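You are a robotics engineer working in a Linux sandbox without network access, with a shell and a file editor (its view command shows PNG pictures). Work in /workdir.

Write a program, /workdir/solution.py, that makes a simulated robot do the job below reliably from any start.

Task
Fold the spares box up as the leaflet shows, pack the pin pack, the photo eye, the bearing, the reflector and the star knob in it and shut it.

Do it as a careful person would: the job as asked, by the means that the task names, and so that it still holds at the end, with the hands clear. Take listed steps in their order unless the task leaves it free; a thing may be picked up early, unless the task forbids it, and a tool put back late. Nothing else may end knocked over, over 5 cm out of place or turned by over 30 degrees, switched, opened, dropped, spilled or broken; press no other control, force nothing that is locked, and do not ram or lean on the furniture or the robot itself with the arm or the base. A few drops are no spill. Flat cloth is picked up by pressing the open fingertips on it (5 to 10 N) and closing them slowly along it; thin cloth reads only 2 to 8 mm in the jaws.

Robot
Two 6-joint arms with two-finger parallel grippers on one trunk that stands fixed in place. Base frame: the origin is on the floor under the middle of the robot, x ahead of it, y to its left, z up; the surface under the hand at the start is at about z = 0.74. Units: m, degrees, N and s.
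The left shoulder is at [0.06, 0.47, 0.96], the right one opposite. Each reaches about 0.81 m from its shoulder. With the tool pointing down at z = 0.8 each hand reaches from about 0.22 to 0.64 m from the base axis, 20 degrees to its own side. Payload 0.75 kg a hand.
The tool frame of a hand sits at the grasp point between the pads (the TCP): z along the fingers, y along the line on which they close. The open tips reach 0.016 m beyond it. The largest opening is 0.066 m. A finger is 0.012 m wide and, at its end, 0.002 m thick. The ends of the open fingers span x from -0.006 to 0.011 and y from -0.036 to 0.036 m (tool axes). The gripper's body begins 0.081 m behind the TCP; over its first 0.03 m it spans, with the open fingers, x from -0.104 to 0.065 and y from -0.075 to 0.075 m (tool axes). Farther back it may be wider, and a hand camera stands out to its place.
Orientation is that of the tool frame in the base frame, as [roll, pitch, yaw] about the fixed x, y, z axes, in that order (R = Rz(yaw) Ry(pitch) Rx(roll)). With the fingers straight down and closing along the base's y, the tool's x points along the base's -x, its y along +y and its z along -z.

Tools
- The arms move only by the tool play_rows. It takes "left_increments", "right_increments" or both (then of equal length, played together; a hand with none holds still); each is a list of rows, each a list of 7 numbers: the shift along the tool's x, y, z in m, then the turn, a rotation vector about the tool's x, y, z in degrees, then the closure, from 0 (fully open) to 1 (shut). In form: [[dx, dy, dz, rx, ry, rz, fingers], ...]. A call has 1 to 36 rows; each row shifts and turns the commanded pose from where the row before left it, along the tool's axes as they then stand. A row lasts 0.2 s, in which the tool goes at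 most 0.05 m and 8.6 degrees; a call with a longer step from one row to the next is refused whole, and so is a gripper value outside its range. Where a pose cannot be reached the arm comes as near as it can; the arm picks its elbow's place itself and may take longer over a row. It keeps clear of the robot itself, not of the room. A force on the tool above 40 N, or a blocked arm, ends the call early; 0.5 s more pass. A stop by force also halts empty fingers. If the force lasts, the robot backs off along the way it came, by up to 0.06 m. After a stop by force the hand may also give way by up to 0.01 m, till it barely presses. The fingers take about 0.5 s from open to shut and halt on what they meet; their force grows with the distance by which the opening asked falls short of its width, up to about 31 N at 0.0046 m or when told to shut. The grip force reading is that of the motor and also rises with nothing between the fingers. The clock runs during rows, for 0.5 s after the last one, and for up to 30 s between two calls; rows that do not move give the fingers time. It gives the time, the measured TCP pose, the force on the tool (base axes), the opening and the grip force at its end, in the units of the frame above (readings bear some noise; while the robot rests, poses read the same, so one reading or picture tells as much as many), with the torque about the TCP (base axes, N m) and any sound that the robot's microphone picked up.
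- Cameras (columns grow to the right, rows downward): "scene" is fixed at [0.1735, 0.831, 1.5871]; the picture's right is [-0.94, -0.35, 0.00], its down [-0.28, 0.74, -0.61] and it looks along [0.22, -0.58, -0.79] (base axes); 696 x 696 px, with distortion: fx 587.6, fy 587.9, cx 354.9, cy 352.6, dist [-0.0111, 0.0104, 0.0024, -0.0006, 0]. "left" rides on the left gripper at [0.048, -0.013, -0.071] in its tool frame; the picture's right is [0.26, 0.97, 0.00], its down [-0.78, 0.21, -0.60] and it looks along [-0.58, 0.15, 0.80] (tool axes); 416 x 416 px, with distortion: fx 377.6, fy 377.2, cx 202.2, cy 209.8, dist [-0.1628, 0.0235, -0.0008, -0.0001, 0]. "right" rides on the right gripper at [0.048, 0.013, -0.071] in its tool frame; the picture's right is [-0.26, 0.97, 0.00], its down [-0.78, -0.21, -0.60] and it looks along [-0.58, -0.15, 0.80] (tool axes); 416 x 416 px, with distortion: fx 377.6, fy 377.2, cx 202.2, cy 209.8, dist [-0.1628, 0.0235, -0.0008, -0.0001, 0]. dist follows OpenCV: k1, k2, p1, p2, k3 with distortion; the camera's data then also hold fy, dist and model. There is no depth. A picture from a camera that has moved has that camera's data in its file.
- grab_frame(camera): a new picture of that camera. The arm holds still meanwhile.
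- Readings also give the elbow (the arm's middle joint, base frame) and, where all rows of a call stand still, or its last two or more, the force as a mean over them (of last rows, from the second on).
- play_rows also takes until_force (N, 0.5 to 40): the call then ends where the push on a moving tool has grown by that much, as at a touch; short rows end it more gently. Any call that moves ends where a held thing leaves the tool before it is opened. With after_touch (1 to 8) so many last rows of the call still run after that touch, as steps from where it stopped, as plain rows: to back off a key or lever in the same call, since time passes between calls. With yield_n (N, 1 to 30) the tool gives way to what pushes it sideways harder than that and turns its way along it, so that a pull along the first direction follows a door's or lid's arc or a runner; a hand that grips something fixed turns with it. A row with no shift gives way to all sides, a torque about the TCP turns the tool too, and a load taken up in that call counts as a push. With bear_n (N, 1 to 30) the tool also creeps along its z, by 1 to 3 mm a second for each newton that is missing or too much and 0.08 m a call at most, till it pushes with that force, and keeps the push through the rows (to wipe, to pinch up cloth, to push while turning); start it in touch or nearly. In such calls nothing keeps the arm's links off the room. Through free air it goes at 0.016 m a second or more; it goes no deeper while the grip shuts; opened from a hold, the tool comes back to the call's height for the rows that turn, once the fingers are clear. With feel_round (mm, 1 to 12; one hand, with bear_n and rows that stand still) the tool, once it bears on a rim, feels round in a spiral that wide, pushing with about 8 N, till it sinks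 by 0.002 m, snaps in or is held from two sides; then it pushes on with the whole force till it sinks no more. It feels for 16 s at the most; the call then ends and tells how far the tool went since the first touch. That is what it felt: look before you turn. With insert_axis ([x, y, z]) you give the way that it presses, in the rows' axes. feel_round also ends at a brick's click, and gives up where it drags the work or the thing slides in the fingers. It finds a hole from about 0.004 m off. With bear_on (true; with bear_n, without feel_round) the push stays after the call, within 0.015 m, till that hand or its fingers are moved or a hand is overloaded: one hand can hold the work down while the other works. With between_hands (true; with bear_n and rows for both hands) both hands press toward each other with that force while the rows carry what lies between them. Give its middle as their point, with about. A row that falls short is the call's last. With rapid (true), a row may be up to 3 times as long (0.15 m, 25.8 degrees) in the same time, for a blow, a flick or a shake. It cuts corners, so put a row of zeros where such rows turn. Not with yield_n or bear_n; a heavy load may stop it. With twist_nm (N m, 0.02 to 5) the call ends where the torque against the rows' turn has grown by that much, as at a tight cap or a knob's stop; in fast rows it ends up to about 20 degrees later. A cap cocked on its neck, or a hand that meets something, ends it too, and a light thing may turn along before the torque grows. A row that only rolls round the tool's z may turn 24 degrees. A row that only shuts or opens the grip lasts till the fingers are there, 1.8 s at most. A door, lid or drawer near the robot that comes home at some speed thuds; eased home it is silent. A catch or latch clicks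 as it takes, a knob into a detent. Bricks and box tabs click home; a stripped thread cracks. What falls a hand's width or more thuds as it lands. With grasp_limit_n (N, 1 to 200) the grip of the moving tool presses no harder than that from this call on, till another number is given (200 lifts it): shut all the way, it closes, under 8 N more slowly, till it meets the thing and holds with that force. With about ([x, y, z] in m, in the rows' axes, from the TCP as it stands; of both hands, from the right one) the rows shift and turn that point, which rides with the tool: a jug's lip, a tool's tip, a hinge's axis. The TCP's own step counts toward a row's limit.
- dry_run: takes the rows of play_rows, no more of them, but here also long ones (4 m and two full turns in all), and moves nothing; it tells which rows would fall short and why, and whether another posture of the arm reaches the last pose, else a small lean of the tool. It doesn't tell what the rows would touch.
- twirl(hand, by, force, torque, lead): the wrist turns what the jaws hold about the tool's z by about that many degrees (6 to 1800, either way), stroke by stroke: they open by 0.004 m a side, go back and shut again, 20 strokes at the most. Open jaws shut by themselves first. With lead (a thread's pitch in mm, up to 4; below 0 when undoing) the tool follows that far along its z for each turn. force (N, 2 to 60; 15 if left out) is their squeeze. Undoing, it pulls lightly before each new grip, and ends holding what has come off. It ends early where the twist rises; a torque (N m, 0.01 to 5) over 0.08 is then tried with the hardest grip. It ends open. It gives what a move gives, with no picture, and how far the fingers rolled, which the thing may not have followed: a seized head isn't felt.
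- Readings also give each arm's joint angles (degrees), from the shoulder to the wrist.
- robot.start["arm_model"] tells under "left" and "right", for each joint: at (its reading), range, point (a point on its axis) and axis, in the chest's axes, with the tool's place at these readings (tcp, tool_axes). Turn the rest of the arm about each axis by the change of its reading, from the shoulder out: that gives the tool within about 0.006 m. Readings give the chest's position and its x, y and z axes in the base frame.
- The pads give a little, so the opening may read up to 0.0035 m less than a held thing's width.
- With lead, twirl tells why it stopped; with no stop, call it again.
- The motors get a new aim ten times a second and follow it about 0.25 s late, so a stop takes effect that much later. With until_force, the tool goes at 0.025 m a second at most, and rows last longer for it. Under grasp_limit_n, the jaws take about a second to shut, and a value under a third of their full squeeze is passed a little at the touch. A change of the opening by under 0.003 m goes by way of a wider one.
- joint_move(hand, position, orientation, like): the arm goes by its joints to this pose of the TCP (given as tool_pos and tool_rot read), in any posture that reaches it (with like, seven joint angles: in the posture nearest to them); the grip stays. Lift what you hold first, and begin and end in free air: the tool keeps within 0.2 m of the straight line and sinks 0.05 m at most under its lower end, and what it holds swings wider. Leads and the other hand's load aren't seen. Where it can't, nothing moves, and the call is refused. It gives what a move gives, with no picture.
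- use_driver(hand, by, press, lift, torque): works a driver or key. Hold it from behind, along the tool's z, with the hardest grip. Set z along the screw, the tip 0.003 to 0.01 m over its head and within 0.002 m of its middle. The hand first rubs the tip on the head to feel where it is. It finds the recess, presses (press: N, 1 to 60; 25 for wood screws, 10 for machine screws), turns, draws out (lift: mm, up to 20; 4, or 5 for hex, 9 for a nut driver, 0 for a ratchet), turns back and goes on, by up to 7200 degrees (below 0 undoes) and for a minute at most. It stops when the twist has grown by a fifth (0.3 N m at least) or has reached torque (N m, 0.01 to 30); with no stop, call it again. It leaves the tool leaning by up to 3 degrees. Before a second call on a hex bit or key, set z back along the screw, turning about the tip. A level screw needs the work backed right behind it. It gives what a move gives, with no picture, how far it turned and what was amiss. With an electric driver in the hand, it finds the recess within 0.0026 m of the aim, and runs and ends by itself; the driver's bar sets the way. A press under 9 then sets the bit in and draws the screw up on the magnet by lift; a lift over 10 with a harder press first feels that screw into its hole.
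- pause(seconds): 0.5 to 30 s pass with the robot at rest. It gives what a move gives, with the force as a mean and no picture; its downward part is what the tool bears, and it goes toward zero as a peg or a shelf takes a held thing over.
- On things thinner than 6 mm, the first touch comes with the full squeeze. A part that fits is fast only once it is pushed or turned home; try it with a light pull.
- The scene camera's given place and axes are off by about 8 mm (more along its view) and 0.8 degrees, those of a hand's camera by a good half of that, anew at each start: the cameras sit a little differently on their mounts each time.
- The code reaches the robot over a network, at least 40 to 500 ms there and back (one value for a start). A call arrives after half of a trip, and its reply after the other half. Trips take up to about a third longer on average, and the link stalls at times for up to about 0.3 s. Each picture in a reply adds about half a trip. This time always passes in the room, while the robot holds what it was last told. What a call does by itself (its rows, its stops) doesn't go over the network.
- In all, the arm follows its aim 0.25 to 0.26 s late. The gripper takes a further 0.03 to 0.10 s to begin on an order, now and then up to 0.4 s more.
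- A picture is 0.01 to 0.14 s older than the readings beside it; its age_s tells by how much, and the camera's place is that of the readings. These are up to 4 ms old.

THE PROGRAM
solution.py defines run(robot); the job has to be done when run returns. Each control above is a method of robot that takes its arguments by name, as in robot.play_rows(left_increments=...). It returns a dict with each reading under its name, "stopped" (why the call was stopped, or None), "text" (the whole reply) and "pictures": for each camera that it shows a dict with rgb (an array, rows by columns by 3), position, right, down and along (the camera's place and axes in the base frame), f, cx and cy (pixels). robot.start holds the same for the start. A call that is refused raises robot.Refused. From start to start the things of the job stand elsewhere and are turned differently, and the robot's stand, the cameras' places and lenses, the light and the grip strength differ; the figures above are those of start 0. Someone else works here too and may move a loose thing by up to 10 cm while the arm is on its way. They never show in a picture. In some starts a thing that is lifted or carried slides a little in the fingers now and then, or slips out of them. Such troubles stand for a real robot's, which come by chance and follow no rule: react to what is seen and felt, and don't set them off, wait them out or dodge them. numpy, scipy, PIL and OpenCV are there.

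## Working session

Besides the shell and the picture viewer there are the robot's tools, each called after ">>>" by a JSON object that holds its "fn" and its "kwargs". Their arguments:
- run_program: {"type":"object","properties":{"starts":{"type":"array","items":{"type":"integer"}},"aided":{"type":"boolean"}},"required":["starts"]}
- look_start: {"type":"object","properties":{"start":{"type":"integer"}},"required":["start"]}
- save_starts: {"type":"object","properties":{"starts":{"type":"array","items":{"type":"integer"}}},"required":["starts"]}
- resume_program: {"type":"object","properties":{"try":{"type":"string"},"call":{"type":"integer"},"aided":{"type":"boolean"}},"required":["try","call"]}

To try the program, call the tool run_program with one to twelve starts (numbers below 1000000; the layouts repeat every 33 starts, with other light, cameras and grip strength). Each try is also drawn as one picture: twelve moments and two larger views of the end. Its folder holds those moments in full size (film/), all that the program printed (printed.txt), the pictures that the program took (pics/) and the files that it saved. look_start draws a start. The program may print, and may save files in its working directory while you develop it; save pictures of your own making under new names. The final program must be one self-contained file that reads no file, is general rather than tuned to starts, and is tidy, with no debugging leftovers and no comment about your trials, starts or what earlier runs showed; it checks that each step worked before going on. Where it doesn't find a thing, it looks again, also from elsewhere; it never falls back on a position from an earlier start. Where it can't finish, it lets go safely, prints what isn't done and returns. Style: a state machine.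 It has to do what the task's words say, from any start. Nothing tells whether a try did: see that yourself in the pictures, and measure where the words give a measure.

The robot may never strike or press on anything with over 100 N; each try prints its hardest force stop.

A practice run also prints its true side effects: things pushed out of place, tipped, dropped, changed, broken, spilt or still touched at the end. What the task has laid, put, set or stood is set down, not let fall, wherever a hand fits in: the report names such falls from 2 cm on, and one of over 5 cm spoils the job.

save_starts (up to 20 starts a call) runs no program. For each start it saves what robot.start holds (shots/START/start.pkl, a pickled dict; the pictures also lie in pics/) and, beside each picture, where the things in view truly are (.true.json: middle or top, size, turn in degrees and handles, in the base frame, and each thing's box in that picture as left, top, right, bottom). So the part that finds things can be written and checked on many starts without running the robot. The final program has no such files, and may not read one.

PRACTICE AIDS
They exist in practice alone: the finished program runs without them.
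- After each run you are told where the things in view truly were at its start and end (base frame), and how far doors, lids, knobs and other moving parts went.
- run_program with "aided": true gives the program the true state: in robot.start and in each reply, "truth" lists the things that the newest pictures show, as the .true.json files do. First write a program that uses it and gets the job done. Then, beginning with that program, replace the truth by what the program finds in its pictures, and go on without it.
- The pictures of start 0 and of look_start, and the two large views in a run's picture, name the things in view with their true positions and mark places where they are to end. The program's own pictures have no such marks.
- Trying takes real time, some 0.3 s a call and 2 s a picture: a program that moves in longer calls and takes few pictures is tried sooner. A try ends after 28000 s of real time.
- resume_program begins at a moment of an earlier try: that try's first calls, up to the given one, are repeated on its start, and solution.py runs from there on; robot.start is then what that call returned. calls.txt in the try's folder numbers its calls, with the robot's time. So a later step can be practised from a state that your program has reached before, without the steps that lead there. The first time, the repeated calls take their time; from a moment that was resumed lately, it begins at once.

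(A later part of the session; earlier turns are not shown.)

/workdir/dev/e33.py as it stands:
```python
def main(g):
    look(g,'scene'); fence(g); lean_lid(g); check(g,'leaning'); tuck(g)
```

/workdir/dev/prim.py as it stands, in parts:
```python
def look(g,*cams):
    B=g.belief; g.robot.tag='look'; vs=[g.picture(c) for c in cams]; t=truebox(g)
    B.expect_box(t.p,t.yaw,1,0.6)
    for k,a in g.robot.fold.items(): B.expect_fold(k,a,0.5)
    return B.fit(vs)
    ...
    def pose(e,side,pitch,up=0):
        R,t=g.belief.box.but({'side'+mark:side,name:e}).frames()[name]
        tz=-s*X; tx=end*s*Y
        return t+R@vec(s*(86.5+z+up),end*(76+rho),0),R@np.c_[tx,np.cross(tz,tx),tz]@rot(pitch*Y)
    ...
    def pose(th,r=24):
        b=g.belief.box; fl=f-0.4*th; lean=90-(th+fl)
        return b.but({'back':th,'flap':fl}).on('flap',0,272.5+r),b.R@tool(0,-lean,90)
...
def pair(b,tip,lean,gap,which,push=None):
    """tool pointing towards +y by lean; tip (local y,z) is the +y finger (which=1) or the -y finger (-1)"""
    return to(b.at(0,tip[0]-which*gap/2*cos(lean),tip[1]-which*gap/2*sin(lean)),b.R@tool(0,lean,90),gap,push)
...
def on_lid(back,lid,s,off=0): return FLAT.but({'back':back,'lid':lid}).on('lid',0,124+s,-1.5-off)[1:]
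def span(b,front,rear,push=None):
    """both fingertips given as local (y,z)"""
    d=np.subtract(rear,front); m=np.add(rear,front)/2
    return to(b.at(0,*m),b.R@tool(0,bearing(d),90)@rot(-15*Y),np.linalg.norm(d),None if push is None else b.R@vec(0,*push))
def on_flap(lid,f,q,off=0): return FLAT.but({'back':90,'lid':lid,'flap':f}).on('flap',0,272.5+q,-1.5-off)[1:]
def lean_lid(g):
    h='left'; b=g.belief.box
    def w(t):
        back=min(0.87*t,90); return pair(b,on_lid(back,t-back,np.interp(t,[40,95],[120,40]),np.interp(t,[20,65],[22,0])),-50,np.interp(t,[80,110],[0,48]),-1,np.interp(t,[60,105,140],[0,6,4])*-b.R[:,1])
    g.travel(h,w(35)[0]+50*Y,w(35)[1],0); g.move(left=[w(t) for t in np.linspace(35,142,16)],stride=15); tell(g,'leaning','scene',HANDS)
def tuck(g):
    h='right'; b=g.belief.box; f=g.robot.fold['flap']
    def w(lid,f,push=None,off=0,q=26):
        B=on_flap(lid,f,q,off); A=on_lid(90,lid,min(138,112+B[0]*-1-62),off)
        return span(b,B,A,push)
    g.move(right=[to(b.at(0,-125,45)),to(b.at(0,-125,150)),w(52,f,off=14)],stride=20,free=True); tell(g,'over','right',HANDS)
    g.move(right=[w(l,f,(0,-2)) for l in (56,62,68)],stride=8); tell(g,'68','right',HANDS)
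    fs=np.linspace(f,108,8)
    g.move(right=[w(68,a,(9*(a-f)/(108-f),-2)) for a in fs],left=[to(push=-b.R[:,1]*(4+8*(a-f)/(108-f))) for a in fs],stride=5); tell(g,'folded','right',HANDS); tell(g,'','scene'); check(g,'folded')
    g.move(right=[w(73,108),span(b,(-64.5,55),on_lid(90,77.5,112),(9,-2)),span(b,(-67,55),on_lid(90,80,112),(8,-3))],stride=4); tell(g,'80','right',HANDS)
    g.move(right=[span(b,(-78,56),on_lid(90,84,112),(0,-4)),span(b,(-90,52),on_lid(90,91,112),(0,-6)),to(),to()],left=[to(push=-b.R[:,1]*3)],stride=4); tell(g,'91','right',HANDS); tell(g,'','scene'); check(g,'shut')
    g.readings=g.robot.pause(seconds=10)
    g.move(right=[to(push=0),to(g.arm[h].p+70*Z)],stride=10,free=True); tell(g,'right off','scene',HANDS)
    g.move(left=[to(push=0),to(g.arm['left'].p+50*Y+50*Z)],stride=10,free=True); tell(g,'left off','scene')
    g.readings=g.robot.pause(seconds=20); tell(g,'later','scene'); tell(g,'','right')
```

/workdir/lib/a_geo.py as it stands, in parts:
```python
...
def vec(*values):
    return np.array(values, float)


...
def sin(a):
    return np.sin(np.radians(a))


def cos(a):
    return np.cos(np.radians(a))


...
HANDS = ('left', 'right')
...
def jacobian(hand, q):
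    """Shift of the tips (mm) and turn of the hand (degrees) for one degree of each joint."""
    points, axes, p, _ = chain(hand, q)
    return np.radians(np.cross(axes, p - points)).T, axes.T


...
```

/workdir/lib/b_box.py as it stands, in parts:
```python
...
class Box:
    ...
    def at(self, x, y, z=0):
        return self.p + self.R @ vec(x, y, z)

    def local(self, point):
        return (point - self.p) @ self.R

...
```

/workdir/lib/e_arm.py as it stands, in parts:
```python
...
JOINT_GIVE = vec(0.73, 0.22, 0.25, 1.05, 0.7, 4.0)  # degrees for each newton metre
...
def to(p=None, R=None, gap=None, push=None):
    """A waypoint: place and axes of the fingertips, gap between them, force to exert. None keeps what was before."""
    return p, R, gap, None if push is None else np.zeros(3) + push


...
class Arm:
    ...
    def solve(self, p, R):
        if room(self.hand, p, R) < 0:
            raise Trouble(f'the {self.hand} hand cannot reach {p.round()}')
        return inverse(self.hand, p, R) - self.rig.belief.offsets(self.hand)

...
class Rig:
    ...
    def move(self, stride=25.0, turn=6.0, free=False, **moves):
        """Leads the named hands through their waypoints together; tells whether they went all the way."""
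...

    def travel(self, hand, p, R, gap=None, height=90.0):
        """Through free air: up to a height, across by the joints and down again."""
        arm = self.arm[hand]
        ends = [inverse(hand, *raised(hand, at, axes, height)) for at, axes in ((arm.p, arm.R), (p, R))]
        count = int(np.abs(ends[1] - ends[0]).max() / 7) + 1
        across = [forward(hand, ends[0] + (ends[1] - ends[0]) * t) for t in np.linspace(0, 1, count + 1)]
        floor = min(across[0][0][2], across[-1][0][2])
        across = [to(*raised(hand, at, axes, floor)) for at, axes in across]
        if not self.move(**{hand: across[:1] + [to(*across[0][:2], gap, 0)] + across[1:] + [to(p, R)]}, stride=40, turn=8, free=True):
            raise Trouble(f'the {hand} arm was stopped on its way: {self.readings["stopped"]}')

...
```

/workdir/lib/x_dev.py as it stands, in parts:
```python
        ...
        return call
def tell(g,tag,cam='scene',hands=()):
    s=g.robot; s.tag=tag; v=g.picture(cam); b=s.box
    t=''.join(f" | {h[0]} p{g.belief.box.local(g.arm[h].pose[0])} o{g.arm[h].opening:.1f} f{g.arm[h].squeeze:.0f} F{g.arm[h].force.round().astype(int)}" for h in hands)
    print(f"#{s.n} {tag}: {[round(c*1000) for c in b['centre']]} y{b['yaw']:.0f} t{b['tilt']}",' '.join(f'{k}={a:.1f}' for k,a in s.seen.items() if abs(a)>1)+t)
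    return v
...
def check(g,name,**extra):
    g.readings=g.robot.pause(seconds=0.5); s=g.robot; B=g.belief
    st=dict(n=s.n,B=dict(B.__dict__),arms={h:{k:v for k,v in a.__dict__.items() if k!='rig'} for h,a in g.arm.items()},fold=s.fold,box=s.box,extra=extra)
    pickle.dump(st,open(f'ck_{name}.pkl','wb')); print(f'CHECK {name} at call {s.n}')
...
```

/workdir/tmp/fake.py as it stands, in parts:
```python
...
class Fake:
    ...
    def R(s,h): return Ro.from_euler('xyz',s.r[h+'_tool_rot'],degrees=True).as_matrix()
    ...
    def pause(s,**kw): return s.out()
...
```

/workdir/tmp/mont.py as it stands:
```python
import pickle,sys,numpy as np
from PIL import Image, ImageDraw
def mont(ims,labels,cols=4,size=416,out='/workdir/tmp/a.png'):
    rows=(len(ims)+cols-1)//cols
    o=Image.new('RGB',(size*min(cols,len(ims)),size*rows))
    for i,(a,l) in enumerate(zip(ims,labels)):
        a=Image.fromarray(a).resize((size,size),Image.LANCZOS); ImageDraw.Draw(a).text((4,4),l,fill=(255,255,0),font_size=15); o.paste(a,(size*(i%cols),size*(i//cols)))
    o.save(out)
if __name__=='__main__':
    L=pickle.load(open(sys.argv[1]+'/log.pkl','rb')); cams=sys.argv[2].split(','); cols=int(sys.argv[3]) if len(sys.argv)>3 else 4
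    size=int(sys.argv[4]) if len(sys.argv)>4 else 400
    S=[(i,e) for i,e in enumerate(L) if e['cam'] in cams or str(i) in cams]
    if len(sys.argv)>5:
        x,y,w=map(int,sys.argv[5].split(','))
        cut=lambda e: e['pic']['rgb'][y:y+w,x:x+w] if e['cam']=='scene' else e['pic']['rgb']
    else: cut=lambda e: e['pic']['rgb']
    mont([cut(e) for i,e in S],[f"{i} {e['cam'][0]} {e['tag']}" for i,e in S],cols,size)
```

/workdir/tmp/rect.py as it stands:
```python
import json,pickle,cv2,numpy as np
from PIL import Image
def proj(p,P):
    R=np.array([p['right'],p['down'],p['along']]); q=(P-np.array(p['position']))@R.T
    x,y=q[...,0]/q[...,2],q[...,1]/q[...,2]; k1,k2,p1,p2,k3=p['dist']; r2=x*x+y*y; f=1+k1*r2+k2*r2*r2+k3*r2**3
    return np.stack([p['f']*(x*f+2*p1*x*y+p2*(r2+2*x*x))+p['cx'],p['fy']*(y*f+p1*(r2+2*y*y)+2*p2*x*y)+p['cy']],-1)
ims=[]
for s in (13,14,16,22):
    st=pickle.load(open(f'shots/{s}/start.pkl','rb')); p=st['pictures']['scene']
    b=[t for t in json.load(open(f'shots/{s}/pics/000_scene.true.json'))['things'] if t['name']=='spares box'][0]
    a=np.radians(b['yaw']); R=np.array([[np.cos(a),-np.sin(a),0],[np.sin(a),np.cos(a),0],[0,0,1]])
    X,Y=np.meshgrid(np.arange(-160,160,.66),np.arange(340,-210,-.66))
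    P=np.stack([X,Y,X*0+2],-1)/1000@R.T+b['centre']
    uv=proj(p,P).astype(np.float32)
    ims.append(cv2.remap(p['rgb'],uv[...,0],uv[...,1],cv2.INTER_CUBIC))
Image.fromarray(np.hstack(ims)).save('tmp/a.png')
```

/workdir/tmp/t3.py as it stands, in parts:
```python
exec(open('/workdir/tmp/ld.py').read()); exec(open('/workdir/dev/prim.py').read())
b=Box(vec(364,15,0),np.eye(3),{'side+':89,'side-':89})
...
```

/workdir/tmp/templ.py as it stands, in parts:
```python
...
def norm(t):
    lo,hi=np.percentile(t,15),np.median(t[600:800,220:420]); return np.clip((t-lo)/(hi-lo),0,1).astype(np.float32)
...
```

>>> {"fn": "resume_program", "kwargs": {"try": "058_start31", "call": 687, "aided": true}}

```text
start 31: the program ran to its end; ended at 1051 s after 29 calls; force stops 0; side effects: none; picture: runs/059_start31/film.png
truly, at the start (base frame, m): spares box middle [0.409, 0.27, 0.741], turned -12.0 degrees; pin pack middle [0.464, -0.107, 0.751], turned 67.0 degrees; spares box inside top [0.41, 0.272, 0.743], turned -12.0 degrees; photo eye middle [0.319, -0.023, 0.75], turned 149.0 degrees; bearing middle [0.56, -0.153, 0.748], turned -94.0 degrees; reflector middle [0.452, 0.03, 0.748], turned 21.0 degrees; star knob middle [0.312, 0.052, 0.752], turned 5.0 degrees; spares box left side middle [0.303, 0.294, 0.741], turned to 0.0 degrees (shut 90.0, open 0.0); spares box left front ear middle [0.281, 0.192, 0.741], turned to -0.0 degrees (shut 90.0, open 0.0); spares box front wall middle [0.387, 0.171, 0.741], turned to -0.0 degrees (shut 90.0, open 0.0); spares box wall top middle [0.382, 0.145, 0.741], turned to -0.0 degrees (shut 90.0, open 0.0); spares box inner wall middle [0.376, 0.12, 0.741], turned to 0.0 degrees (shut 90.0, open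 0.0); spares box left back ear middle [0.325, 0.392, 0.741], turned to 0.0 degrees (shut 90.0, open 0.0); spares box back wall middle [0.431, 0.369, 0.741], turned to -0.0 degrees (shut 90.0, open 0.0); spares box right side middle [0.516, 0.246, 0.741], turned to 0.0 degrees (shut 90.0, open 0.0); spares box right front ear middle [0.493, 0.145, 0.741], turned to -0.0 degrees (shut 90.0, open 0.0)
truly, at the end (base frame, m): spares box middle [0.381, -0.011, 0.741], turned -6.0 degrees; pin pack middle [0.319, -0.02, 0.754], turned 87.0 degrees; spares box inside top [0.381, -0.009, 0.743], turned -6.0 degrees; photo eye middle [0.366, -0.032, 0.753], turned 85.0 degrees; bearing middle [0.426, 0.001, 0.751], turned -63.0 degrees; reflector middle [0.371, 0.023, 0.751], turned 85.0 degrees; star knob middle [0.418, -0.04, 0.755], turned -94.0 degrees; spares box lid middle [0.391, 0.094, 0.83], turned to 81.2 degrees (shut 90.0, open 0.0); spares box lid flap middle [0.388, 0.061, 0.897], turned to 95.3 degrees (shut 90.0, open 0.0); spares box left lid wing middle [0.311, 0.085, 0.829], turned to 99.0 degrees (shut 90.0, open 0.0); spares box wall top middle [0.373, -0.086, 0.787], turned to 80.0 degrees (shut 90.0, open 0.0); spares box inner wall middle [0.374, -0.082, 0.766], turned to 98.9 degrees (shut 90.0, open 0.0); spares box front wall middle [0.373, -0.089, 0.764], turned to 89.5 degrees (shut 90.0, open 0.0); spares box left side middle [0.295, -0.002, 0.764], turned to 91.6 degrees (shut 90.0, open 0.0); spares box back wall middle [0.391, 0.089, 0.75], turned to 21.1 degrees (shut 90.0, open 0.0); spares box left back ear middle [0.327, 0.066, 0.763], turned to 101.6 degrees (shut 90.0, open 0.0)
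truly, parts that move: spares box left side turns from 90 (shut) to 0 (open) degrees: 0 at the start, 0 to 91.6 on the way, 91.6 at the end; spares box left front ear turns from 90 (shut) to 0 (open) degrees: -0 at the start, -0 to -0 on the way, -0 at the end; spares box front wall turns from 90 (shut) to 0 (open) degrees: -0 at the start, -0 to 90.5 on the way, 89.5 at the end; spares box wall top turns from 90 (shut) to 0 (open) degrees: -0 at the start, -0 to 80 on the way, 80 at the end; spares box inner wall turns from 90 (shut) to 0 (open) degrees: 0 at the start, 0 to 99 on the way, 98.9 at the end; spares box left back ear turns from 90 (shut) to 0 (open) degrees: 0 at the start, 0 to 145.9 on the way, 101.6 at the end; spares box back wall turns from 90 (shut) to 0 (open) degrees: -0 at the start, -0 to 91.4 on the way, 21.1 at the end; spares box right side turns from 90 (shut) to 0 (open) degrees: 0 at the start, 0 to 91.5 on the way, 91.5 at the end
#693 leaning: [378, 7, 741] y0 t0 top=80.0 front=90.5 inner=99.0 lid=37.0 back=91.4 back ear-=109.7 back ear+=109.5 wing-=98.7 side-=91.0 flap=43.8 side+=88.6 | l p[ 0.6 60.5 68.3] o47.6 f0 F[-9 13 15] | r p[  2.9 -81.2  37.7] o0.0 f6 F[-2 -5  3]
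CHECK leaning at call 694
#696 over: [394, -3, 741] y2 t0 lid=18.4 flap=115.7 back=91.0 back ear-=102.4 wing-=98.7 side-=91.0 top=80.0 side+=88.6 inner=98.9 front=89.4 | l p[15.1 67.3 73.8] o48.8 f0 F[-6 19 19] | r p[ 15.6 -47.3 162.7] o61.6 f0 F[ -9 -26  16]
#698 68: [379, -17, 741] y-4 t0 lid=64.7 back=60.6 top=80.0 flap=134.2 inner=98.9 back ear-=104.5 front=89.5 back ear+=92.6 wing-=100.2 | l p[ 6.3 64.2 62.6] o48.8 f0 F[-3  7  5] | r p[-13.1 -53.2  73. ] o39.2 f0 F[ 5  8 -1]
#700 folded: [368, -27, 741] y-9 t0 lid=55.9 back=63.5 flap=164.9 wing-=98.9 back ear-=101.6 side-=91.6 back ear+=91.0 top=80.0 inner=98.9 | l p[ 2.5 56.9 66.3] o48.0 f0 F[ 0 10  4] | r p[-20.2 -20.6  71.4] o38.8 f0 F[ -4 -13   4]
#701 : [368, -27, 741] y-9 t0 lid=55.9 back=63.5 flap=164.9 wing-=98.9 back ear-=101.5 side-=91.6 back ear+=91.0 top=80.0 inner=98.9
CHECK folded at call 702
#704 80: [368, -29, 741] y-10 t0 lid=66.9 back=55.0 flap=163.5 wing-=98.9 back ear-=101.5 side-=91.6 top=80.0 back ear+=88.3 inner=98.9 | l p[ 1.7 56.6 65.9] o47.2 f0 F[-1 13  4] | r p[-18.3 -20.   64.5] o38.8 f0 F[ -9 -21  20]
#706 91: [380, -11, 741] y-6 t0 lid=130.7 top=80.0 inner=98.9 front=89.5 flap=142.6 wing-=122.2 side-=91.6 back ear-=145.7 | l p[-0.4 58.7 60.2] o48.4 f0 F[-1  4  4] | r p[-11.7 -52.4  35.6] o56.4 f0 F[ -6 -16  17]
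#707 : [380, -11, 741] y-6 t0 lid=130.7 top=80.0 inner=98.9 front=89.5 flap=142.6 wing-=122.2 side-=91.6 back ear-=145.7
CHECK shut at call 708
#711 right off: [381, -10, 741] y-6 t0 lid=130.1 flap=141.2 wing-=121.5 back ear-=145.9 top=80.0 wing+=121.5 inner=98.9 front=89.5 | l p[ 0.7 59.3 60.6] o48.0 f0 F[-1  3  4] | r p[-17.1 -49.8  95.8] o56.8 f0 F[ 0  0 -5]
#713 left off: [381, -11, 741] y-6 t0 lid=81.2 top=80.0 flap=95.3 wing-=99.0 inner=98.9 front=89.5 side-=91.6 back=21.1 wing+=100.4
#715 later: [381, -11, 741] y-6 t0 lid=81.2 flap=95.3 wing-=99.0 top=80.0 inner=98.9 front=89.5 side-=91.6 back=21.1 wing+=100.4
#716 : [381, -11, 741] y-6 t0 lid=81.2 flap=95.3 wing-=99.0 top=80.0 inner=98.9 front=89.5 side-=91.6 back=21.1 back ear-=101.6
```

```bash
cd /workdir; python - <<'E'
s=open('lib/e_arm.py').read()
s=s.replace('''    def travel(self''','''    def insist(self, hand, tolerance=1.0, most=25.0, tries=3):
        """Pushes harder or softer till a loaded hand stands where it was sent; gives the way still missing."""
        arm = self.arm[hand]
        for _ in range(tries):
            miss = arm.p - arm.pose[0]
            if np.linalg.norm(miss) < tolerance:
                break
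            J = jacobian(hand, arm.goal)[0]
            push = arm.push + np.linalg.solve(J * JOINT_GIVE @ np.degrees(J).T / 1000, miss)
            self.move(**{hand: [to(push=push * min(1, most / np.linalg.norm(push))), to()]})
        return arm.p - arm.pose[0]

    def travel(self''')
open('lib/e_arm.py','w').write(s)
s=open('dev/prim.py').read()
s=s[:s.index('def lean_lid')]+'''def lean_lid(g):
    h='left'; b=g.belief.box; a=g.arm[h]
    def w(t):
        back=min(0.85*t,90); return pair(b,on_lid(back,t-back,np.interp(t,[40,95],[120,57]),np.interp(t,[20,65],[22,0])),-np.interp(t,[105,140],[50,42]),np.interp(t,[80,110],[0,64]),-1,np.interp(t,[60,105,140],[0,6,6])*(b.R@vec(0,-sin(t),cos(t))))
    g.travel(h,w(35)[0]+50*Y,w(35)[1],0); g.move(left=[w(t) for t in np.linspace(35,142,16)],stride=15); tell(g,'leaning','scene',HANDS)
    print(g.insist(h,1.5,12,2),a.push); tell(g,'leaning','scene',HANDS)
def tuck(g):
    h='right'; b=g.belief.box; f=g.robot.fold['flap']; a,l=g.arm[h],g.arm['left']
    def w(lid,f,push=None,off=0,q=27):
        B=on_flap(lid,f,q,off); A=on_lid(90,lid,np.clip(50-B[0],112,136),off)
        return span(b,B,A,push)
    g.move(right=[to(b.at(0,-125,45)),to(b.at(0,-125,175),w(56,f)[1],50),to(w(56,f)[0]+55*Z)],stride=25,free=True); print(look(g,'right')); b=g.belief.box; tell(g,'over','right',HANDS)
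    g.move(right=[w(56,f,off=10)]+[w(k,f,(0,-2)) for k in (56,62,68)],stride=8); print(g.insist(h,1.5,6,1),a.push); tell(g,'68','right',HANDS)
    g.move(left=[to(push=-b.R[:,1]*3),to()]); tell(g,'touch','right',HANDS); print(look(g,'right')); b=g.belief.box
    anchor=b.local(l.pose[0])[1]
    fs=np.linspace(f,106,8)
    g.move(right=[w(68,k,(9*(k-f)/(106-f),-3)) for k in fs],left=[to(push=-b.R[:,1]*(3+6*(k-f)/(106-f))) for k in fs],stride=5); tell(g,'folded','right',HANDS)
    for k in range(2):
        dy=b.local(l.pose[0])[1]-anchor; b.p=b.at(0,dy); a.p=w(68,106)[0]; print(dy,g.insist(h,1,20,1),a.push); tell(g,'insisted','right',HANDS)
    check(g,'folded')
    g.move(right=[w(73,106),span(b,(-64.5,55),on_lid(90,77.5,112)),span(b,(-67,55),on_lid(90,80,112))],stride=4); tell(g,'80','right',HANDS)
    g.move(right=[span(b,(-78,56),on_lid(90,84,112),(0,-4)),to(),to()],left=[to(push=-b.R[:,1]*2)],stride=4); tell(g,'84','right',HANDS)
    g.move(right=[span(b,(-90,52),on_lid(90,91,112),(0,-8)),to(),to()],stride=4); tell(g,'91','right',HANDS); tell(g,'','scene'); check(g,'shut')
    g.readings=g.robot.pause(seconds=10)
    g.move(right=[to(push=0),to(g.arm[h].p+70*Z)],stride=10,free=True); tell(g,'right off','scene',HANDS)
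    g.move(left=[to(push=0),to(g.arm['left'].p+50*Y+50*Z)],stride=10,free=True); tell(g,'left off','scene')
    g.readings=g.robot.pause(seconds=10); tell(g,'later','scene')
'''
open('dev/prim.py','w').write(s)
s=open('lib/x_dev.py').read()
s=s.replace("""' '.join(f'{k}={a:.1f}' for k,a in s.seen.items() if abs(a)>1)+t)""","""' '.join(f'{k}={a:.1f}' for k,a in s.seen.items() if abs(a-told.get(k,0))>0.45)+t); told.update({k:a for k,a in s.seen.items() if abs(a-told.get(k,0))>0.45})""").replace("def tell(","told={}\ndef tell(")
open('lib/x_dev.py','w').write(s)
E
./mk e33.py 058_start31/ck_packed; python tmp/fake.py 31 2>&1| cut -c1-150 | tail -5
```

```text
CHECK shut at call 720
#723 right off: [375, 9, 741] y-1 t0  | l p[ 1.4 51.7 69.1] o64.0 f0 F[-1  1  0] | r p[  2.  -70.1 132.7] o57.3 f0 F[0 0 0]
#725 left off: [375, 9, 741] y-1 t0 
#727 later: [375, 9, 741] y-1 t0 
rows 189
```

>>> {"fn": "resume_program", "kwargs": {"try": "058_start31", "call": 687, "aided": true}}

```text
start 31: the program ran to its end; ended at 1049 s after 41 calls; force stops 0; side effects: none; picture: runs/060_start31/film.png
truly, at the start (base frame, m): spares box middle [0.409, 0.27, 0.741], turned -12.0 degrees; pin pack middle [0.464, -0.107, 0.751], turned 67.0 degrees; spares box inside top [0.41, 0.272, 0.743], turned -12.0 degrees; photo eye middle [0.319, -0.023, 0.75], turned 149.0 degrees; bearing middle [0.56, -0.153, 0.748], turned -94.0 degrees; reflector middle [0.452, 0.03, 0.748], turned 21.0 degrees; star knob middle [0.312, 0.052, 0.752], turned 5.0 degrees; spares box left side middle [0.303, 0.294, 0.741], turned to 0.0 degrees (shut 90.0, open 0.0); spares box left front ear middle [0.281, 0.192, 0.741], turned to -0.0 degrees (shut 90.0, open 0.0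); spares box front wall middle [0.387, 0.171, 0.741], turned to -0.0 degrees (shut 90.0, open 0.0); spares box wall top middle [0.382, 0.145, 0.741], turned to -0.0 degrees (shut 90.0, open 0.0); spares box inner wall middle [0.376, 0.12, 0.741], turned to 0.0 degrees (shut 90.0, open 0.0); spares box left back ear middle [0.325, 0.392, 0.741], turned to 0.0 degrees (shut 90.0, open 0.0); spares box back wall middle [0.431, 0.369, 0.741], turned to -0.0 degrees (shut 90.0, open 0.0); spares box right side middle [0.516, 0.246, 0.741], turned to 0.0 degrees (shut 90.0, open 0.0); spares box right front ear middle [0.493, 0.145, 0.741], turned to -0.0 degrees (shut 90.0, open 0.0)
truly, at the end (base frame, m): spares box middle [0.374, -0.005, 0.741], turned 0.0 degrees; spares box wall top middle [0.374, -0.081, 0.787], turned to 80.0 degrees (shut 90.0, open 0.0); spares box back wall middle [0.374, 0.075, 0.764], turned to 87.9 degrees (shut 90.0, open 0.0); spares box lid middle [0.374, 0.002, 0.784], turned to 94.3 degrees (shut 90.0, open 0.0); spares box inner wall middle [0.374, -0.077, 0.766], turned to 99.0 degrees (shut 90.0, open 0.0); spares box lid flap middle [0.374, -0.073, 0.763], turned to 85.5 degrees (shut 90.0, open 0.0); spares box front wall middle [0.374, -0.084, 0.764], turned to 89.5 degrees (shut 90.0, open 0.0); spares box left side middle [0.288, -0.005, 0.764], turned to 90.9 degrees (shut 90.0, open 0.0); spares box right side middle [0.461, -0.004, 0.764], turned to 89.6 degrees (shut 90.0, open 0.0); leaflet middle [0.739, 0.167, 0.873], turned -104.0 degrees
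truly, parts that move: spares box left side turns from 90 (shut) to 0 (open) degrees: 0 at the start, 0 to 91 on the way, 90.9 at the end; spares box left front ear turns from 90 (shut) to 0 (open) degrees: -0 at the start, -0 to -0 on the way, -0 at the end; spares box front wall turns from 90 (shut) to 0 (open) degrees: -0 at the start, -0 to 89.5 on the way, 89.5 at the end; spares box wall top turns from 90 (shut) to 0 (open) degrees: -0 at the start, -0 to 80 on the way, 80 at the end; spares box inner wall turns from 90 (shut) to 0 (open) degrees: 0 at the start, 0 to 99 on the way, 99 at the end; spares box left back ear turns from 90 (shut) to 0 (open) degrees: 0 at the start, 0 to 101.4 on the way, 101.3 at the end; spares box back wall turns from 90 (shut) to 0 (open) degrees: -0 at the start, -0 to 90.7 on the way, 87.9 at the end; spares box right side turns from 90 (shut) to 0 (open) degrees: 0 at the start, 0 to 89.6 on the way, 89.6 at the end
#693 leaning: [375, 9, 741] y0 t0 front=89.5 inner=99.0 lid=50.9 back=90.6 flap=43.8 wing-=98.7 side-=91.0 side+=88.6 | l p[-4.4 57.8 61.6] o64.0 f1 F[-5  6  5] | r p[  0.4 -80.3  38.2] o0.0 f6 F[-2 -3  2]
[2.6 1.1 1.5] [ 3.1 -5.4 -5.8]
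#696 leaning: [375, 9, 741] y0 t0 lid=52.3 | l p[-2.6 57.6 59.8] o64.0 f0 F[-7  5  5] | r p[  0.5 -80.2  38.2] o0.0 f6 F[-3 -3  1]
CHECK leaning at call 697
(50, 49)
#700 over: [376, 9, 741] y-1 t0  | l p[-3.2 55.6 60.3] o63.6 f0 F[-5  5  4] | r p[ -1.6 -47.7 172.3] o49.6 f0 F[ -6 -12  -2]
[1.5 2.2 1.7] [ 0.  -0.5 -0.7]
#703 68: [376, 8, 741] y0 t0 flap=49.0 lid=68.4 | l p[-2.4 55.7 59.9] o63.6 f0 F[-4  3  2] | r p[ -1.5 -66.8  94.2] o39.6 f1 F[ 0  3 -4]
#705 touch: [376, 8, 741] y0 t0  | l p[-2.5 55.3 60.2] o64.0 f1 F[-1  2 -1] | r p[ -1.4 -67.   94.5] o39.6 f0 F[ 0  2 -4]
(45, 50)
#708 folded: [374, 3, 741] y-1 t0 flap=128.3 lid=59.9 top=79.9 | l p[-6.2 50.7 63. ] o64.0 f1 F[-2  5 -3] | r p[ -6.2 -34.1  90.7] o40.0 f1 F[-4 -9  3]
-5.404524558760805 [ 7.7 -3.3  1.8] [-2.3 -0.4 -2. ]
#710 insisted: [372, -2, 741] y-1 t0 flap=123.1 lid=66.5 | l p[-10.3  46.3  64.5] o64.0 f0 F[-1  3 -3] | r p[ -7.7 -46.3  81. ] o40.4 f2 F[3 6 0]
-4.407590606499497 [4.8 3.4 4.3] [-3.5 -6.8  2.7]
#712 insisted: [373, -4, 741] y0 t0 flap=108.6 lid=69.8 | l p[-10.8  44.5  64.9] o63.6 f0 F[ 3 -1 -5] | r p[ -4.8 -57.4  78.5] o40.4 f2 F[2 7 0]
CHECK folded at call 713
#715 80: [374, -5, 741] y0 t0 flap=96.1 lid=78.1 | l p[-10.9  44.   65.5] o63.6 f0 F[ 3 -2 -4] | r p[  0.2 -68.2  65.8] o39.6 f0 F[-4 -6  3]
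#717 84: [374, -5, 741] y0 t0 flap=90.9 back=87.8 lid=87.3 | l p[-3.  50.6 65.2] o63.6 f0 F[1 0 0] | r p[  1.2 -69.9  57. ] o45.6 f1 F[-3 -8  2]
#719 91: [374, -5, 741] y0 t0 flap=88.5 back=90.7 lid=91.8 side+=89.6 | l p[-3.1 50.8 65. ] o63.6 f0 F[ 0 -2  1] | r p[ -0.4 -77.2  47. ] o57.2 f0 F[-3 -7  6]
#720 : [374, -5, 741] y0 t0 
CHECK shut at call 721
#724 right off: [374, -5, 741] y0 t0 back=87.9 lid=94.3 flap=85.5 | l p[-3.3 51.6 63.7] o63.6 f0 F[-1  0  1] | r p[  0.7 -72.  120.9] o57.2 f0 F[ 1 -1 -5]
#726 left off: [374, -5, 741] y0 t0 
#728 later: [374, -5, 741] y0 t0
```

```bash
cd /workdir; python - <<'E'
import pickle
L=pickle.load(open('runs/060_start31/log.pkl','rb')); print([(i,e['cam'][0],e['tag']) for i,e in enumerate(L)])
E
python tmp/mont.py runs/060_start31 3,5,8,10,11,12,13,17 4 400
```

```text
[(0, 's', 'look'), (1, 's', 'leaning'), (2, 's', 'leaning'), (3, 'r', 'look'), (4, 'r', 'over'), (5, 'r', '68'), (6, 'r', 'touch'), (7, 'r', 'look'), (8, 'r', 'folded'), (9, 'r', 'insisted'), (10, 'r', 'insisted'), (11, 'r', '80'), (12, 'r', '84'), (13, 'r', '91'), (14, 's', ''), (15, 's', 'right off'), (16, 's', 'left off'), (17, 's', 'later')]
```

View /workdir/tmp/a.png

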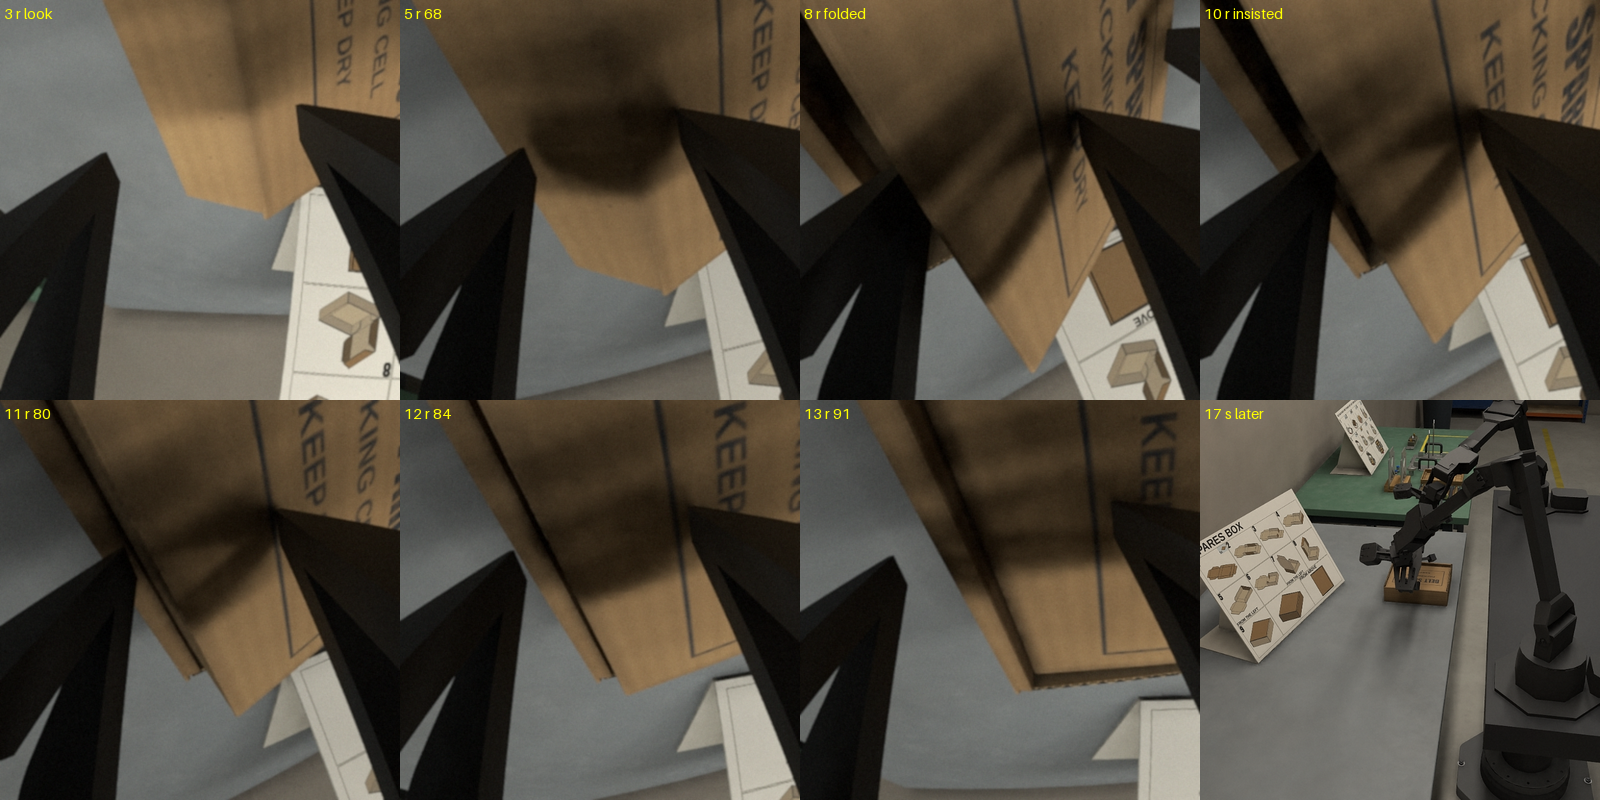

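```bash
cd /workdir; ls runs | head -12; grep -l "dragged" runs/*/printed.txt; cut -c1-200 runs/002_start1/printed.txt | head -5; python - <<'E'
import json,pickle,numpy as np
for n in range(33):
    T={}
    for c in ('scene','left','right'):
        for t in json.load(open(f'shots/{n}/pics/000_{c}.true.json'))['things']: T[t['name']]=t
    s=pickle.load(open(f'shots/{n}/start.pkl','rb'))
    f=lambda k: f"({T[k]['centre'][0]*1000:.0f},{T[k]['centre'][1]*1000:.0f})" if k in T else '-'
    b=T.get('spares box',{}); L=T.get('leaflet',{})
    print(n,f('spares box'),b.get('yaw'),'|',*[f(k) for k in('pin pack','photo eye','bearing','reflector','star knob')],'| L',f('leaflet'),L.get('yaw'),'| cam',np.round(s['pictures']['scene']['position'],2))
print(T.get('leaflet'))
E
```

```text
002_start1
004_start12
005_start12
006_start23
007_start19
007_start23
007_start24
008_start23
009_start23
010_start23
011_start23
012_start23
runs/006_start23/printed.txt
0 (439,421) -176.0 | (587,-20) (301,8) (299,-185) (555,72) (346,77) | L - None | cam [0.17 0.83 1.59]
1 (429,360) 48.0 | (542,-42) (369,0) (393,90) (550,62) (269,86) | L - None | cam [0.09 0.94 1.56]
2 (368,387) -2.0 | (563,-45) (362,-99) (375,86) (520,165) (475,26) | L - None | cam [0.17 0.88 1.6 ]
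3 (397,282) -20.0 | (423,-139) (506,-60) (578,-203) (572,19) (427,3) | L - None | cam [0.23 0.94 1.43]
4 (376,266) -20.0 | (409,-298) (289,7) (549,-149) (356,-171) (423,-37) | L - None | cam [0.15 1.48 1.9 ]
5 (390,252) -12.0 | (293,-69) (428,16) - (452,-184) (420,-85) | L - None | cam [-0.03 -0.45  1.87]
6 (335,202) 12.0 | (364,-47) (297,-210) (462,-95) (551,-54) (436,-239) | L - None | cam [-0.05 -0.42  1.51]
7 (463,306) 20.0 | (358,54) (530,-134) (476,-2) (552,105) (447,-80) | L - None | cam [-0.13  1.06  1.64]
8 (416,326) -1.0 | (518,-130) (273,-93) (495,24) (583,39) (406,-22) | L - None | cam [-0.3   1.02  2.27]
9 (413,278) 33.0 | (576,44) (584,-82) (470,-212) (382,-74) (302,14) | L - None | cam [0.18 0.79 1.56]
10 (405,284) 56.0 | (302,92) (432,-182) (612,-69) (299,6) (461,-96) | L - None | cam [ 0.11 -1.07  1.21]
11 (340,233) 7.0 | (343,-52) (372,-308) (594,-253) (337,-169) (467,23) | L - None | cam [-0.16 -0.62  1.84]
12 (310,341) 25.0 | (540,111) (587,-12) (399,2) (364,106) (484,-111) | L (706,372) -98.0 | cam [0.15 1.04 1.39]
13 (393,298) -36.0 | (318,-165) (442,-198) (437,-85) (328,-22) (542,-84) | L - None | cam [0.11 0.84 1.45]
14 (414,350) -4.0 | (369,97) (289,21) (412,-18) (272,136) (627,235) | L - None | cam [ 0.1  -0.18  1.63]
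15 (363,205) -5.0 | (397,-115) (593,-128) (351,3) (478,2) (284,-83) | L - None | cam [-0.1  -0.32  1.51]
16 (387,267) 26.0 | (595,-81) (297,-46) (480,-213) (396,-14) (483,-110) | L - None | cam [0.2  0.9  1.45]
17 (481,377) -18.0 | (522,-100) (488,15) (371,17) (563,81) (473,118) | L - None | cam [-0.3  -0.6   2.15]
18 (406,321) 34.0 | (412,48) (530,126) (596,-59) (405,-30) (290,70) | L - None | cam [0.15 1.01 1.43]
19 (475,309) 49.0 | (308,-49) (418,-160) (400,1) (498,-82) (578,-26) | L - None | cam [0.17 1.55 1.86]
20 (351,315) 158.0 | (444,-174) (457,-299) (324,-124) (486,-84) (559,3) | L - None | cam [0.21 0.8  1.46]
21 (440,325) -1.0 | (334,-22) (471,-23) (422,-224) (532,-161) (477,75) | L - None | cam [0.34 0.98 1.39]
22 (456,224) 2.0 | (437,-100) (308,-103) (596,-124) (361,-8) (273,113) | L - None | cam [0.04 0.9  1.38]
23 (423,61) -30.0 | (469,-227) (317,-235) (641,-274) (327,-158) (569,-169) | L - None | cam [0.41 0.74 1.44]
24 (425,226) 3.0 | (324,-62) (321,-162) (546,-243) (521,12) (459,-23) | L - None | cam [0.33 0.88 1.41]
25 (329,401) 3.0 | (514,-89) (438,27) (472,122) (387,165) (317,108) | L - None | cam [0.02 0.99 1.39]
26 (337,229) -8.0 | (302,-147) (324,-74) (504,-186) (485,-28) (563,-112) | L - None | cam [0.23 0.8  1.54]
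27 (402,381) -30.0 | (491,71) (347,66) (273,136) (296,-79) (617,175) | L - None | cam [-0.14  1.23  1.55]
28 (353,171) 12.0 | (604,-255) (325,-156) (278,-279) (362,-74) (448,-54) | L - None | cam [ 0.09 -0.53  1.6 ]
29 (501,313) -14.0 | (498,-214) (456,74) (332,-50) (576,-175) (410,-79) | L - None | cam [-0.24  1.02  2.25]
30 (333,295) 10.0 | (345,14) (539,-107) (399,-58) (534,69) (477,-42) | L - None | cam [0.14 0.97 1.36]
31 (409,270) -12.0 | (464,-107) (319,-23) (560,-153) (452,30) (312,52) | L - None | cam [0.22 1.3  1.51]
32 (408,334) -16.0 | (487,109) (512,15) (316,-85) (491,-163) (392,-18) | L - None | cam [0.18 1.3  1.57]
Nonecut: runs/002_start1/printed.txt: No such file or directory
```

```bash
cd /workdir; cut -c1-200 runs/006_start23/printed.txt | head -30; cat dev/e1.py | head -22; cat tmp/templ.py | head -40; ls tmp/*.png; cat tmp/survey.py | head -30
```

```text
view t=2.2 l p=[369.8  91.8 936.2] err=[-1.2  0.8 -3.8] rerr=[ 0.4  0.4 -0. ] F=[-0.4 -0.1  3.4] o=0.0659 q=[50.7, 28.8, 0.0, 72.4, 0.1, 79.4, 50.6]
it found no way there; nothing moved
it found no way there; nothing moved
view t=4.7 l p=[421.8  66.3 880.4] err=[-1.2  5.3 -9.6] rerr=[1.  0.8 0.6] F=[-6.   8.7  0.8] o=0.0659 q=[51.5, 47.6, 0.0, 50.4, -9.3, 87.1, -67.2]
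view t=7.6 l p=[418.3  62.7 868.1] err=[ -4.7   1.7 -21.9] rerr=[ 1.8  1.5 -0.7] F=[11.8 -9.4 -2.3] o=0.0659 q=[40.0, 42.0, 0.0, 66.1, 25.6, 71.8, 91.6]
view t=9.9 l p=[421.2  66.1 840.5] err=[ -1.8   5.1 -19.5] rerr=[1.6 2.  0.5] F=[ 8.1 -7.3 -3.8] o=0.0659 q=[45.6, 30.8, 0.0, 93.6, 14.5, 29.7, -24.7]
view t=11.6 l p=[447.2 115.  811.2] err=[-5.8  2.  -8.8] rerr=[ 0.7  1.1 -0.3] F=[-8.9  7.9  1.2] o=0.0659 q=[42.5, 45.0, 0.0, 68.3, 0.2, 67.9, -17.9]
grip t=13.0 l p=[447.5 115.  811.2] err=[-5.5  2.  -8.8] rerr=[ 0.8  1.  -0.3] F=[-6.5  5.6  1.8] o=0.05 q=[42.5, 45.1, 0.0, 68.2, 0.2, 68.0, -17.9]
grip t=14.5 l p=[447.7 115.  811.2] err=[-5.3  2.  -8.8] rerr=[ 0.8  1.  -0.2] F=[-6.1  5.2  1.7] o=0.0331 q=[42.4, 45.1, 0.0, 68.2, 0.1, 68.0, -17.9]
grip t=15.9 l p=[447.8 114.8 811. ] err=[-5.2  1.8 -9. ] rerr=[ 0.7  1.  -0.2] F=[-3.5  2.6  1.4] o=0.016 q=[42.4, 45.1, 0.0, 68.2, 0.1, 67.9, -17.9]
grip t=17.4 l p=[448.3 114.4 810.8] err=[-4.7  1.4 -9.2] rerr=[ 0.6  0.8 -0.2] F=[-1.3  0.6  1.2] o=0.0 q=[42.4, 45.1, 0.0, 68.2, 0.1, 67.7, -17.9]
grip t=19.0 l p=[447.6 115.4 811. ] err=[-5.4  2.4 -9. ] rerr=[ 0.8  1.2 -0.2] F=[-5.4  4.4  1.5] o=0.0657 q=[42.4, 45.2, 0.0, 68.1, 0.1, 68.1, -17.9]
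z50 t=20.5 l p=[428.9  83.6 783.6] err=[-4.1  5.3 -6.4] rerr=[ 1.   1.1 -0.4] F=[-8.   8.1  2.3] o=0.0657 q=[46.3, 49.6, 0.0, 65.1, 0.1, 66.8, -14.2]
z40 t=21.6 l p=[430.7  81.8 774.9] err=[-2.3  3.5 -5.1] rerr=[ 0.6  0.8 -0.4] F=[-1.6  1.6  2.8] o=0.0657 q=[46.3, 50.6, 0.0, 65.1, 0.1, 65.3, -14.2]
z35 t=22.8 l p=[430.6  81.6 770.4] err=[-2.4  3.3 -4.6] rerr=[ 0.5  0.7 -0.4] F=[-0.8  1.3  3.3] o=0.0657 q=[46.3, 51.1, 0.0, 65.1, 0.1, 64.8, -14.2]
z30 t=24.0 l p=[430.6  81.8 764.6] err=[-2.4  3.5 -5.4] rerr=[ 0.5  0.7 -0.4] F=[-0.7  0.8  3.3] o=0.0657 q=[46.3, 51.7, 0.0, 65.1, 0.1, 64.1, -14.2]
z25 t=25.1 l p=[430.8  81.7 761.1] err=[-2.2  3.4 -3.9] rerr=[ 0.6  0.8 -0.3] F=[-4.2  4.9  6.5] o=0.0657 q=[46.3, 52.0, 0.0, 65.1, 0.1, 63.8, -14.2]
z20 t=26.3 l p=[431.2  81.3 761. ] err=[-1.8  3.   1. ] rerr=[ 0.5  0.6 -0.3] F=[-4.7  5.2 11.9] o=0.0657 q=[46.3, 52.0, 0.0, 65.1, 0.1, 63.7, -14.2]
z15 t=27.5 l p=[431.7  80.7 761. ] err=[-1.3  2.4  6. ] rerr=[ 0.3  0.5 -0.3] F=[-7.3  8.2 17. ] o=0.0657 q=[46.3, 52.0, 0.0, 65.1, 0.1, 63.4, -14.2]
z10 t=28.6 l p=[432.4  79.8 761. ] err=[-0.6  1.5 11. ] rerr=[ 0.1  0.3 -0.3] F=[-8.4  9.8 22.2] o=0.0657 q=[46.3, 52.1, 0.0, 65.1, 0.2, 63.2, -14.2]
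z5 t=29.8 l p=[433.6  78.5 761. ] err=[ 0.6  0.2 16. ] rerr=[-0.3  0.1 -0.3] F=[-10.4  11.7  26.2] o=0.0657 q=[46.3, 52.1, 0.0, 64.9, 0.2, 62.9, -14.2]
z0 t=31.0 l p=[435.2  76.8 761. ] err=[ 2.2 -1.5 21. ] rerr=[-0.6 -0.2 -0.3] F=[-11.6  13.3  30. ] o=0.0659 q=[46.3, 52.4, 0.0, 64.5, 0.3, 62.7, -14.2]
z-5 t=32.1 l p=[436.2  75.5 761.2] err=[ 3.2 -2.8 26.2] rerr=[-0.9 -0.5 -0.3] F=[-13.   15.1  33.7] o=0.0659 q=[46.3, 52.4, 0.0, 64.4, 0.3, 62.3, -14.2]
pressed BOX [0.428, 0.054, 0.741] -29.0 0 {}
eased t=33.5 l p=[436.2  75.4 761.2] err=[ 3.2 -2.9 16.2] rerr=[-0.9 -0.4 -0.3] F=[-3.5  4.4 24.7] o=0.0657 q=[46.3, 52.4, 0.0, 64.4, 0.3, 62.3, -14.2]
drag t=35.5 l p=[444.7  92.2 761. ] err=[-13.3 -29.4  16. ] rerr=[-2.5 -0.8 -1.7] F=[  1.1 -11.1  17.7] o=0.0659 q=[44.0, 50.3, 0.0, 68.8, 1.5, 58.7, -18.5]
dragged BOX [0.436, 0.071, 0.741] -30.0 0 {}
turn t=38.2 l p=[448.7 105.  760.4] err=[ -9.3 -16.6  15.4] rerr=[-1.1 -0.1 -2.2] F=[-7.8  2.9 24.2] o=0.0659 q=[42.9, 50.1, 0.0, 69.1, 0.9, 59.9, 10.2]
turned BOX [0.448, 0.069, 0.741] -29.0 0 {}
up t=39.8 l p=[452.1 127.5 776.5] err=[ -5.9   5.9 -23.5] rerr=[ 1.5  1.8 -0.2] F=[ 6.2 -5.9 -4.5] o=0.0657 q=[41.1, 48.2, 0.0, 69.5, 0.0, 64.7, 10.8]
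def main(g):
    T={t['name']:t for t in g.robot.start['truth']}; b=T['spares box']; c=np.array(b['centre']); yaw=b['yaw']
    B=lambda x,y,z: np.r_[c[:2],TABLE]+rz(yaw)@np.array([x,y,z])/1000
    g.jm('right',[0.3,-0.3,0.95],DOWN)
    for i,(p,R) in enumerate([(B(-60,0,200),tool_rot(0)),(B(0,0,150),tool_rot(0,-25,0)),(B(0,0,150),tool_rot(-60,-20,-60)),(B(0,0,150),tool_rot(-120,-10,-120)),(B(0,0,150),tool_rot(60,-25,60)),(B(0,0,120),tool_rot(-60,30,-60)),(B(0,60,80),tool_rot(-60))]):
        try: g.jm('left',p,R)
        except g.robot.Refused as e: print(e); continue
        g.say('view',['left']); g.grab('left','view')
    for gr in (0.25,0.5,0.75,1,0):
        g.go(left=[(None,None,gr)]*3); g.say('grip',['left']); g.grab('left','grip')
    R=tool_rot(-60)
    for z in (50,40,35,30,25,20,15,10,5,0,-5):
        g.go(left=[(B(0,20,z),R),(None,),(None,)]); g.say(f'z{z}',['left'])
    g.grab('left','pressed'); g.tell('pressed')
    g.go(left=[(B(0,20,5),R),(None,),(None,)]); g.say('eased',['left'])
    g.go(left=[(B(0,70,5),R),(None,),(None,)],step=0.01); g.say('drag',['left']); g.tell('dragged'); g.grab('left','dragged')
    g.go(left=[(B(0,70,5),tool_rot(-30)),(None,),(None,)],turn=4); g.say('turn',['left']); g.tell('turned'); g.grab('left','turned')
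    g.go(left=[(B(0,70,60),),(None,),(None,)]); g.say('up',['left'])
    g.go(left=[(B(0,70,-20),)],until_force=5); print(g.last['text']); g.cmd['left']=g.pose('left')
    g.go(left=[(None,),(None,)]); g.say('after',['left'])
    g.go(left=[(g.cmd['left'][0]+[0,0,0.05],),(None,),(None,)]); g.say('up',['left'])
import json,pickle,cv2,numpy as np
from PIL import Image, ImageDraw
exec(open('tmp/rect.py').read().split('ims=[]')[0])
res=0.5
X,Y=np.meshgrid(np.arange(-160,160,res),np.arange(350,-210,-res))
def rect(s,H=np.eye(3)):
    st=pickle.load(open(f'shots/{s}/start.pkl','rb')); p=st['pictures']['scene']
    b=[t for t in json.load(open(f'shots/{s}/pics/000_scene.true.json'))['things'] if t['name']=='spares box'][0]
    a=np.radians(b['yaw']); R=np.array([[np.cos(a),-np.sin(a),0],[np.sin(a),np.cos(a),0],[0,0,1]])
    P=np.stack([X,Y,X*0+2],-1)/1000@R.T+b['centre']
    uv=proj(p,P).astype(np.float32)
    return cv2.remap(p['rgb'],uv[...,0],uv[...,1],cv2.INTER_CUBIC)
def tan(im):
    f=im.astype(np.float32)+5; return (f[...,0]-f[...,2])/(f[...,0]+f[...,2])
def norm(t):
    lo,hi=np.percentile(t,15),np.median(t[600:800,220:420]); return np.clip((t-lo)/(hi-lo),0,1).astype(np.float32)
ref=norm(tan(rect(14)))
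out=[];Hs=[]
for s in range(40):
    im=rect(s); t=norm(tan(im)); H=np.eye(3,dtype=np.float32)
    try:
        for sg in (16,6,2):
            cc,H=cv2.findTransformECC(cv2.GaussianBlur(ref,(0,0),sg),cv2.GaussianBlur(t,(0,0),sg),H,cv2.MOTION_HOMOGRAPHY,(3,30,1e-5),None,1)
    except Exception as e: continue
    print(s,round(cc,3),end='; ')
    if cc>0.965:
        w=cv2.warpPerspective(im,H,(im.shape[1],im.shape[0]),flags=cv2.INTER_CUBIC|cv2.WARP_INVERSE_MAP).astype(np.float32)
        w*=np.array([190,150,100])/np.median(w[600:800,220:420].reshape(-1,3),0); out.append(w);Hs.append(H)
m=np.median(out,0).clip(0,255).astype(np.uint8)
# mean homography -> unbiased frame
g=np.array([[x,y] for x in (50,320,590) for y in (50,400,700,1050)],np.float32)
mean=np.mean([cv2.perspectiveTransform(g[None],H)[0] for H in Hs],0)
Hm,_=cv2.findHomography(g,mean)
m=cv2.warpPerspective(m,Hm,(m.shape[1],m.shape[0]),flags=cv2.INTER_CUBIC)
np.save('tmp/templ.npy',m); print(len(out))
tmp/a.png
tmp/sheet0.png
tmp/sheet18.png
tmp/sheet27.png
tmp/sheet9.png
import json,pickle,os
import numpy as np
from PIL import Image, ImageDraw
for s in range(40):
    if not os.path.exists(f'shots/{s}'): continue
    T={}
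    for c in ['scene','left','right']:
        d=json.load(open(f'shots/{s}/pics/000_{c}.true.json'))
        T.update({t['name']:t for t in d['things']})
    st=pickle.load(open(f'shots/{s}/start.pkl','rb'))
    b=T['spares box']
    print(s,b['centre'][:3],b['size'],b['yaw'],'| cam',st['pictures']['scene']['position'], '| L',st['left_tool_pos'], 'R',st['right_tool_pos'])
    print('    ',[(n[:4],T[n]['centre'][:2],T[n]['yaw']) for n in T if not n.startswith('spares')])
for k in range(0,36,9):
    im=Image.new('RGB',(696*3,696*3))
    for i in range(9):
        s=k+i
        a=Image.open(f'shots/{s}/pics/000_scene.png').convert('RGB'); ImageDraw.Draw(a).text((10,10),str(s),fill=(255,255,0),font_size=40)
        im.paste(a,(696*(i%3),696*(i//3)))
    im.resize((1566,1566)).save(f'tmp/sheet{k}.png')
```

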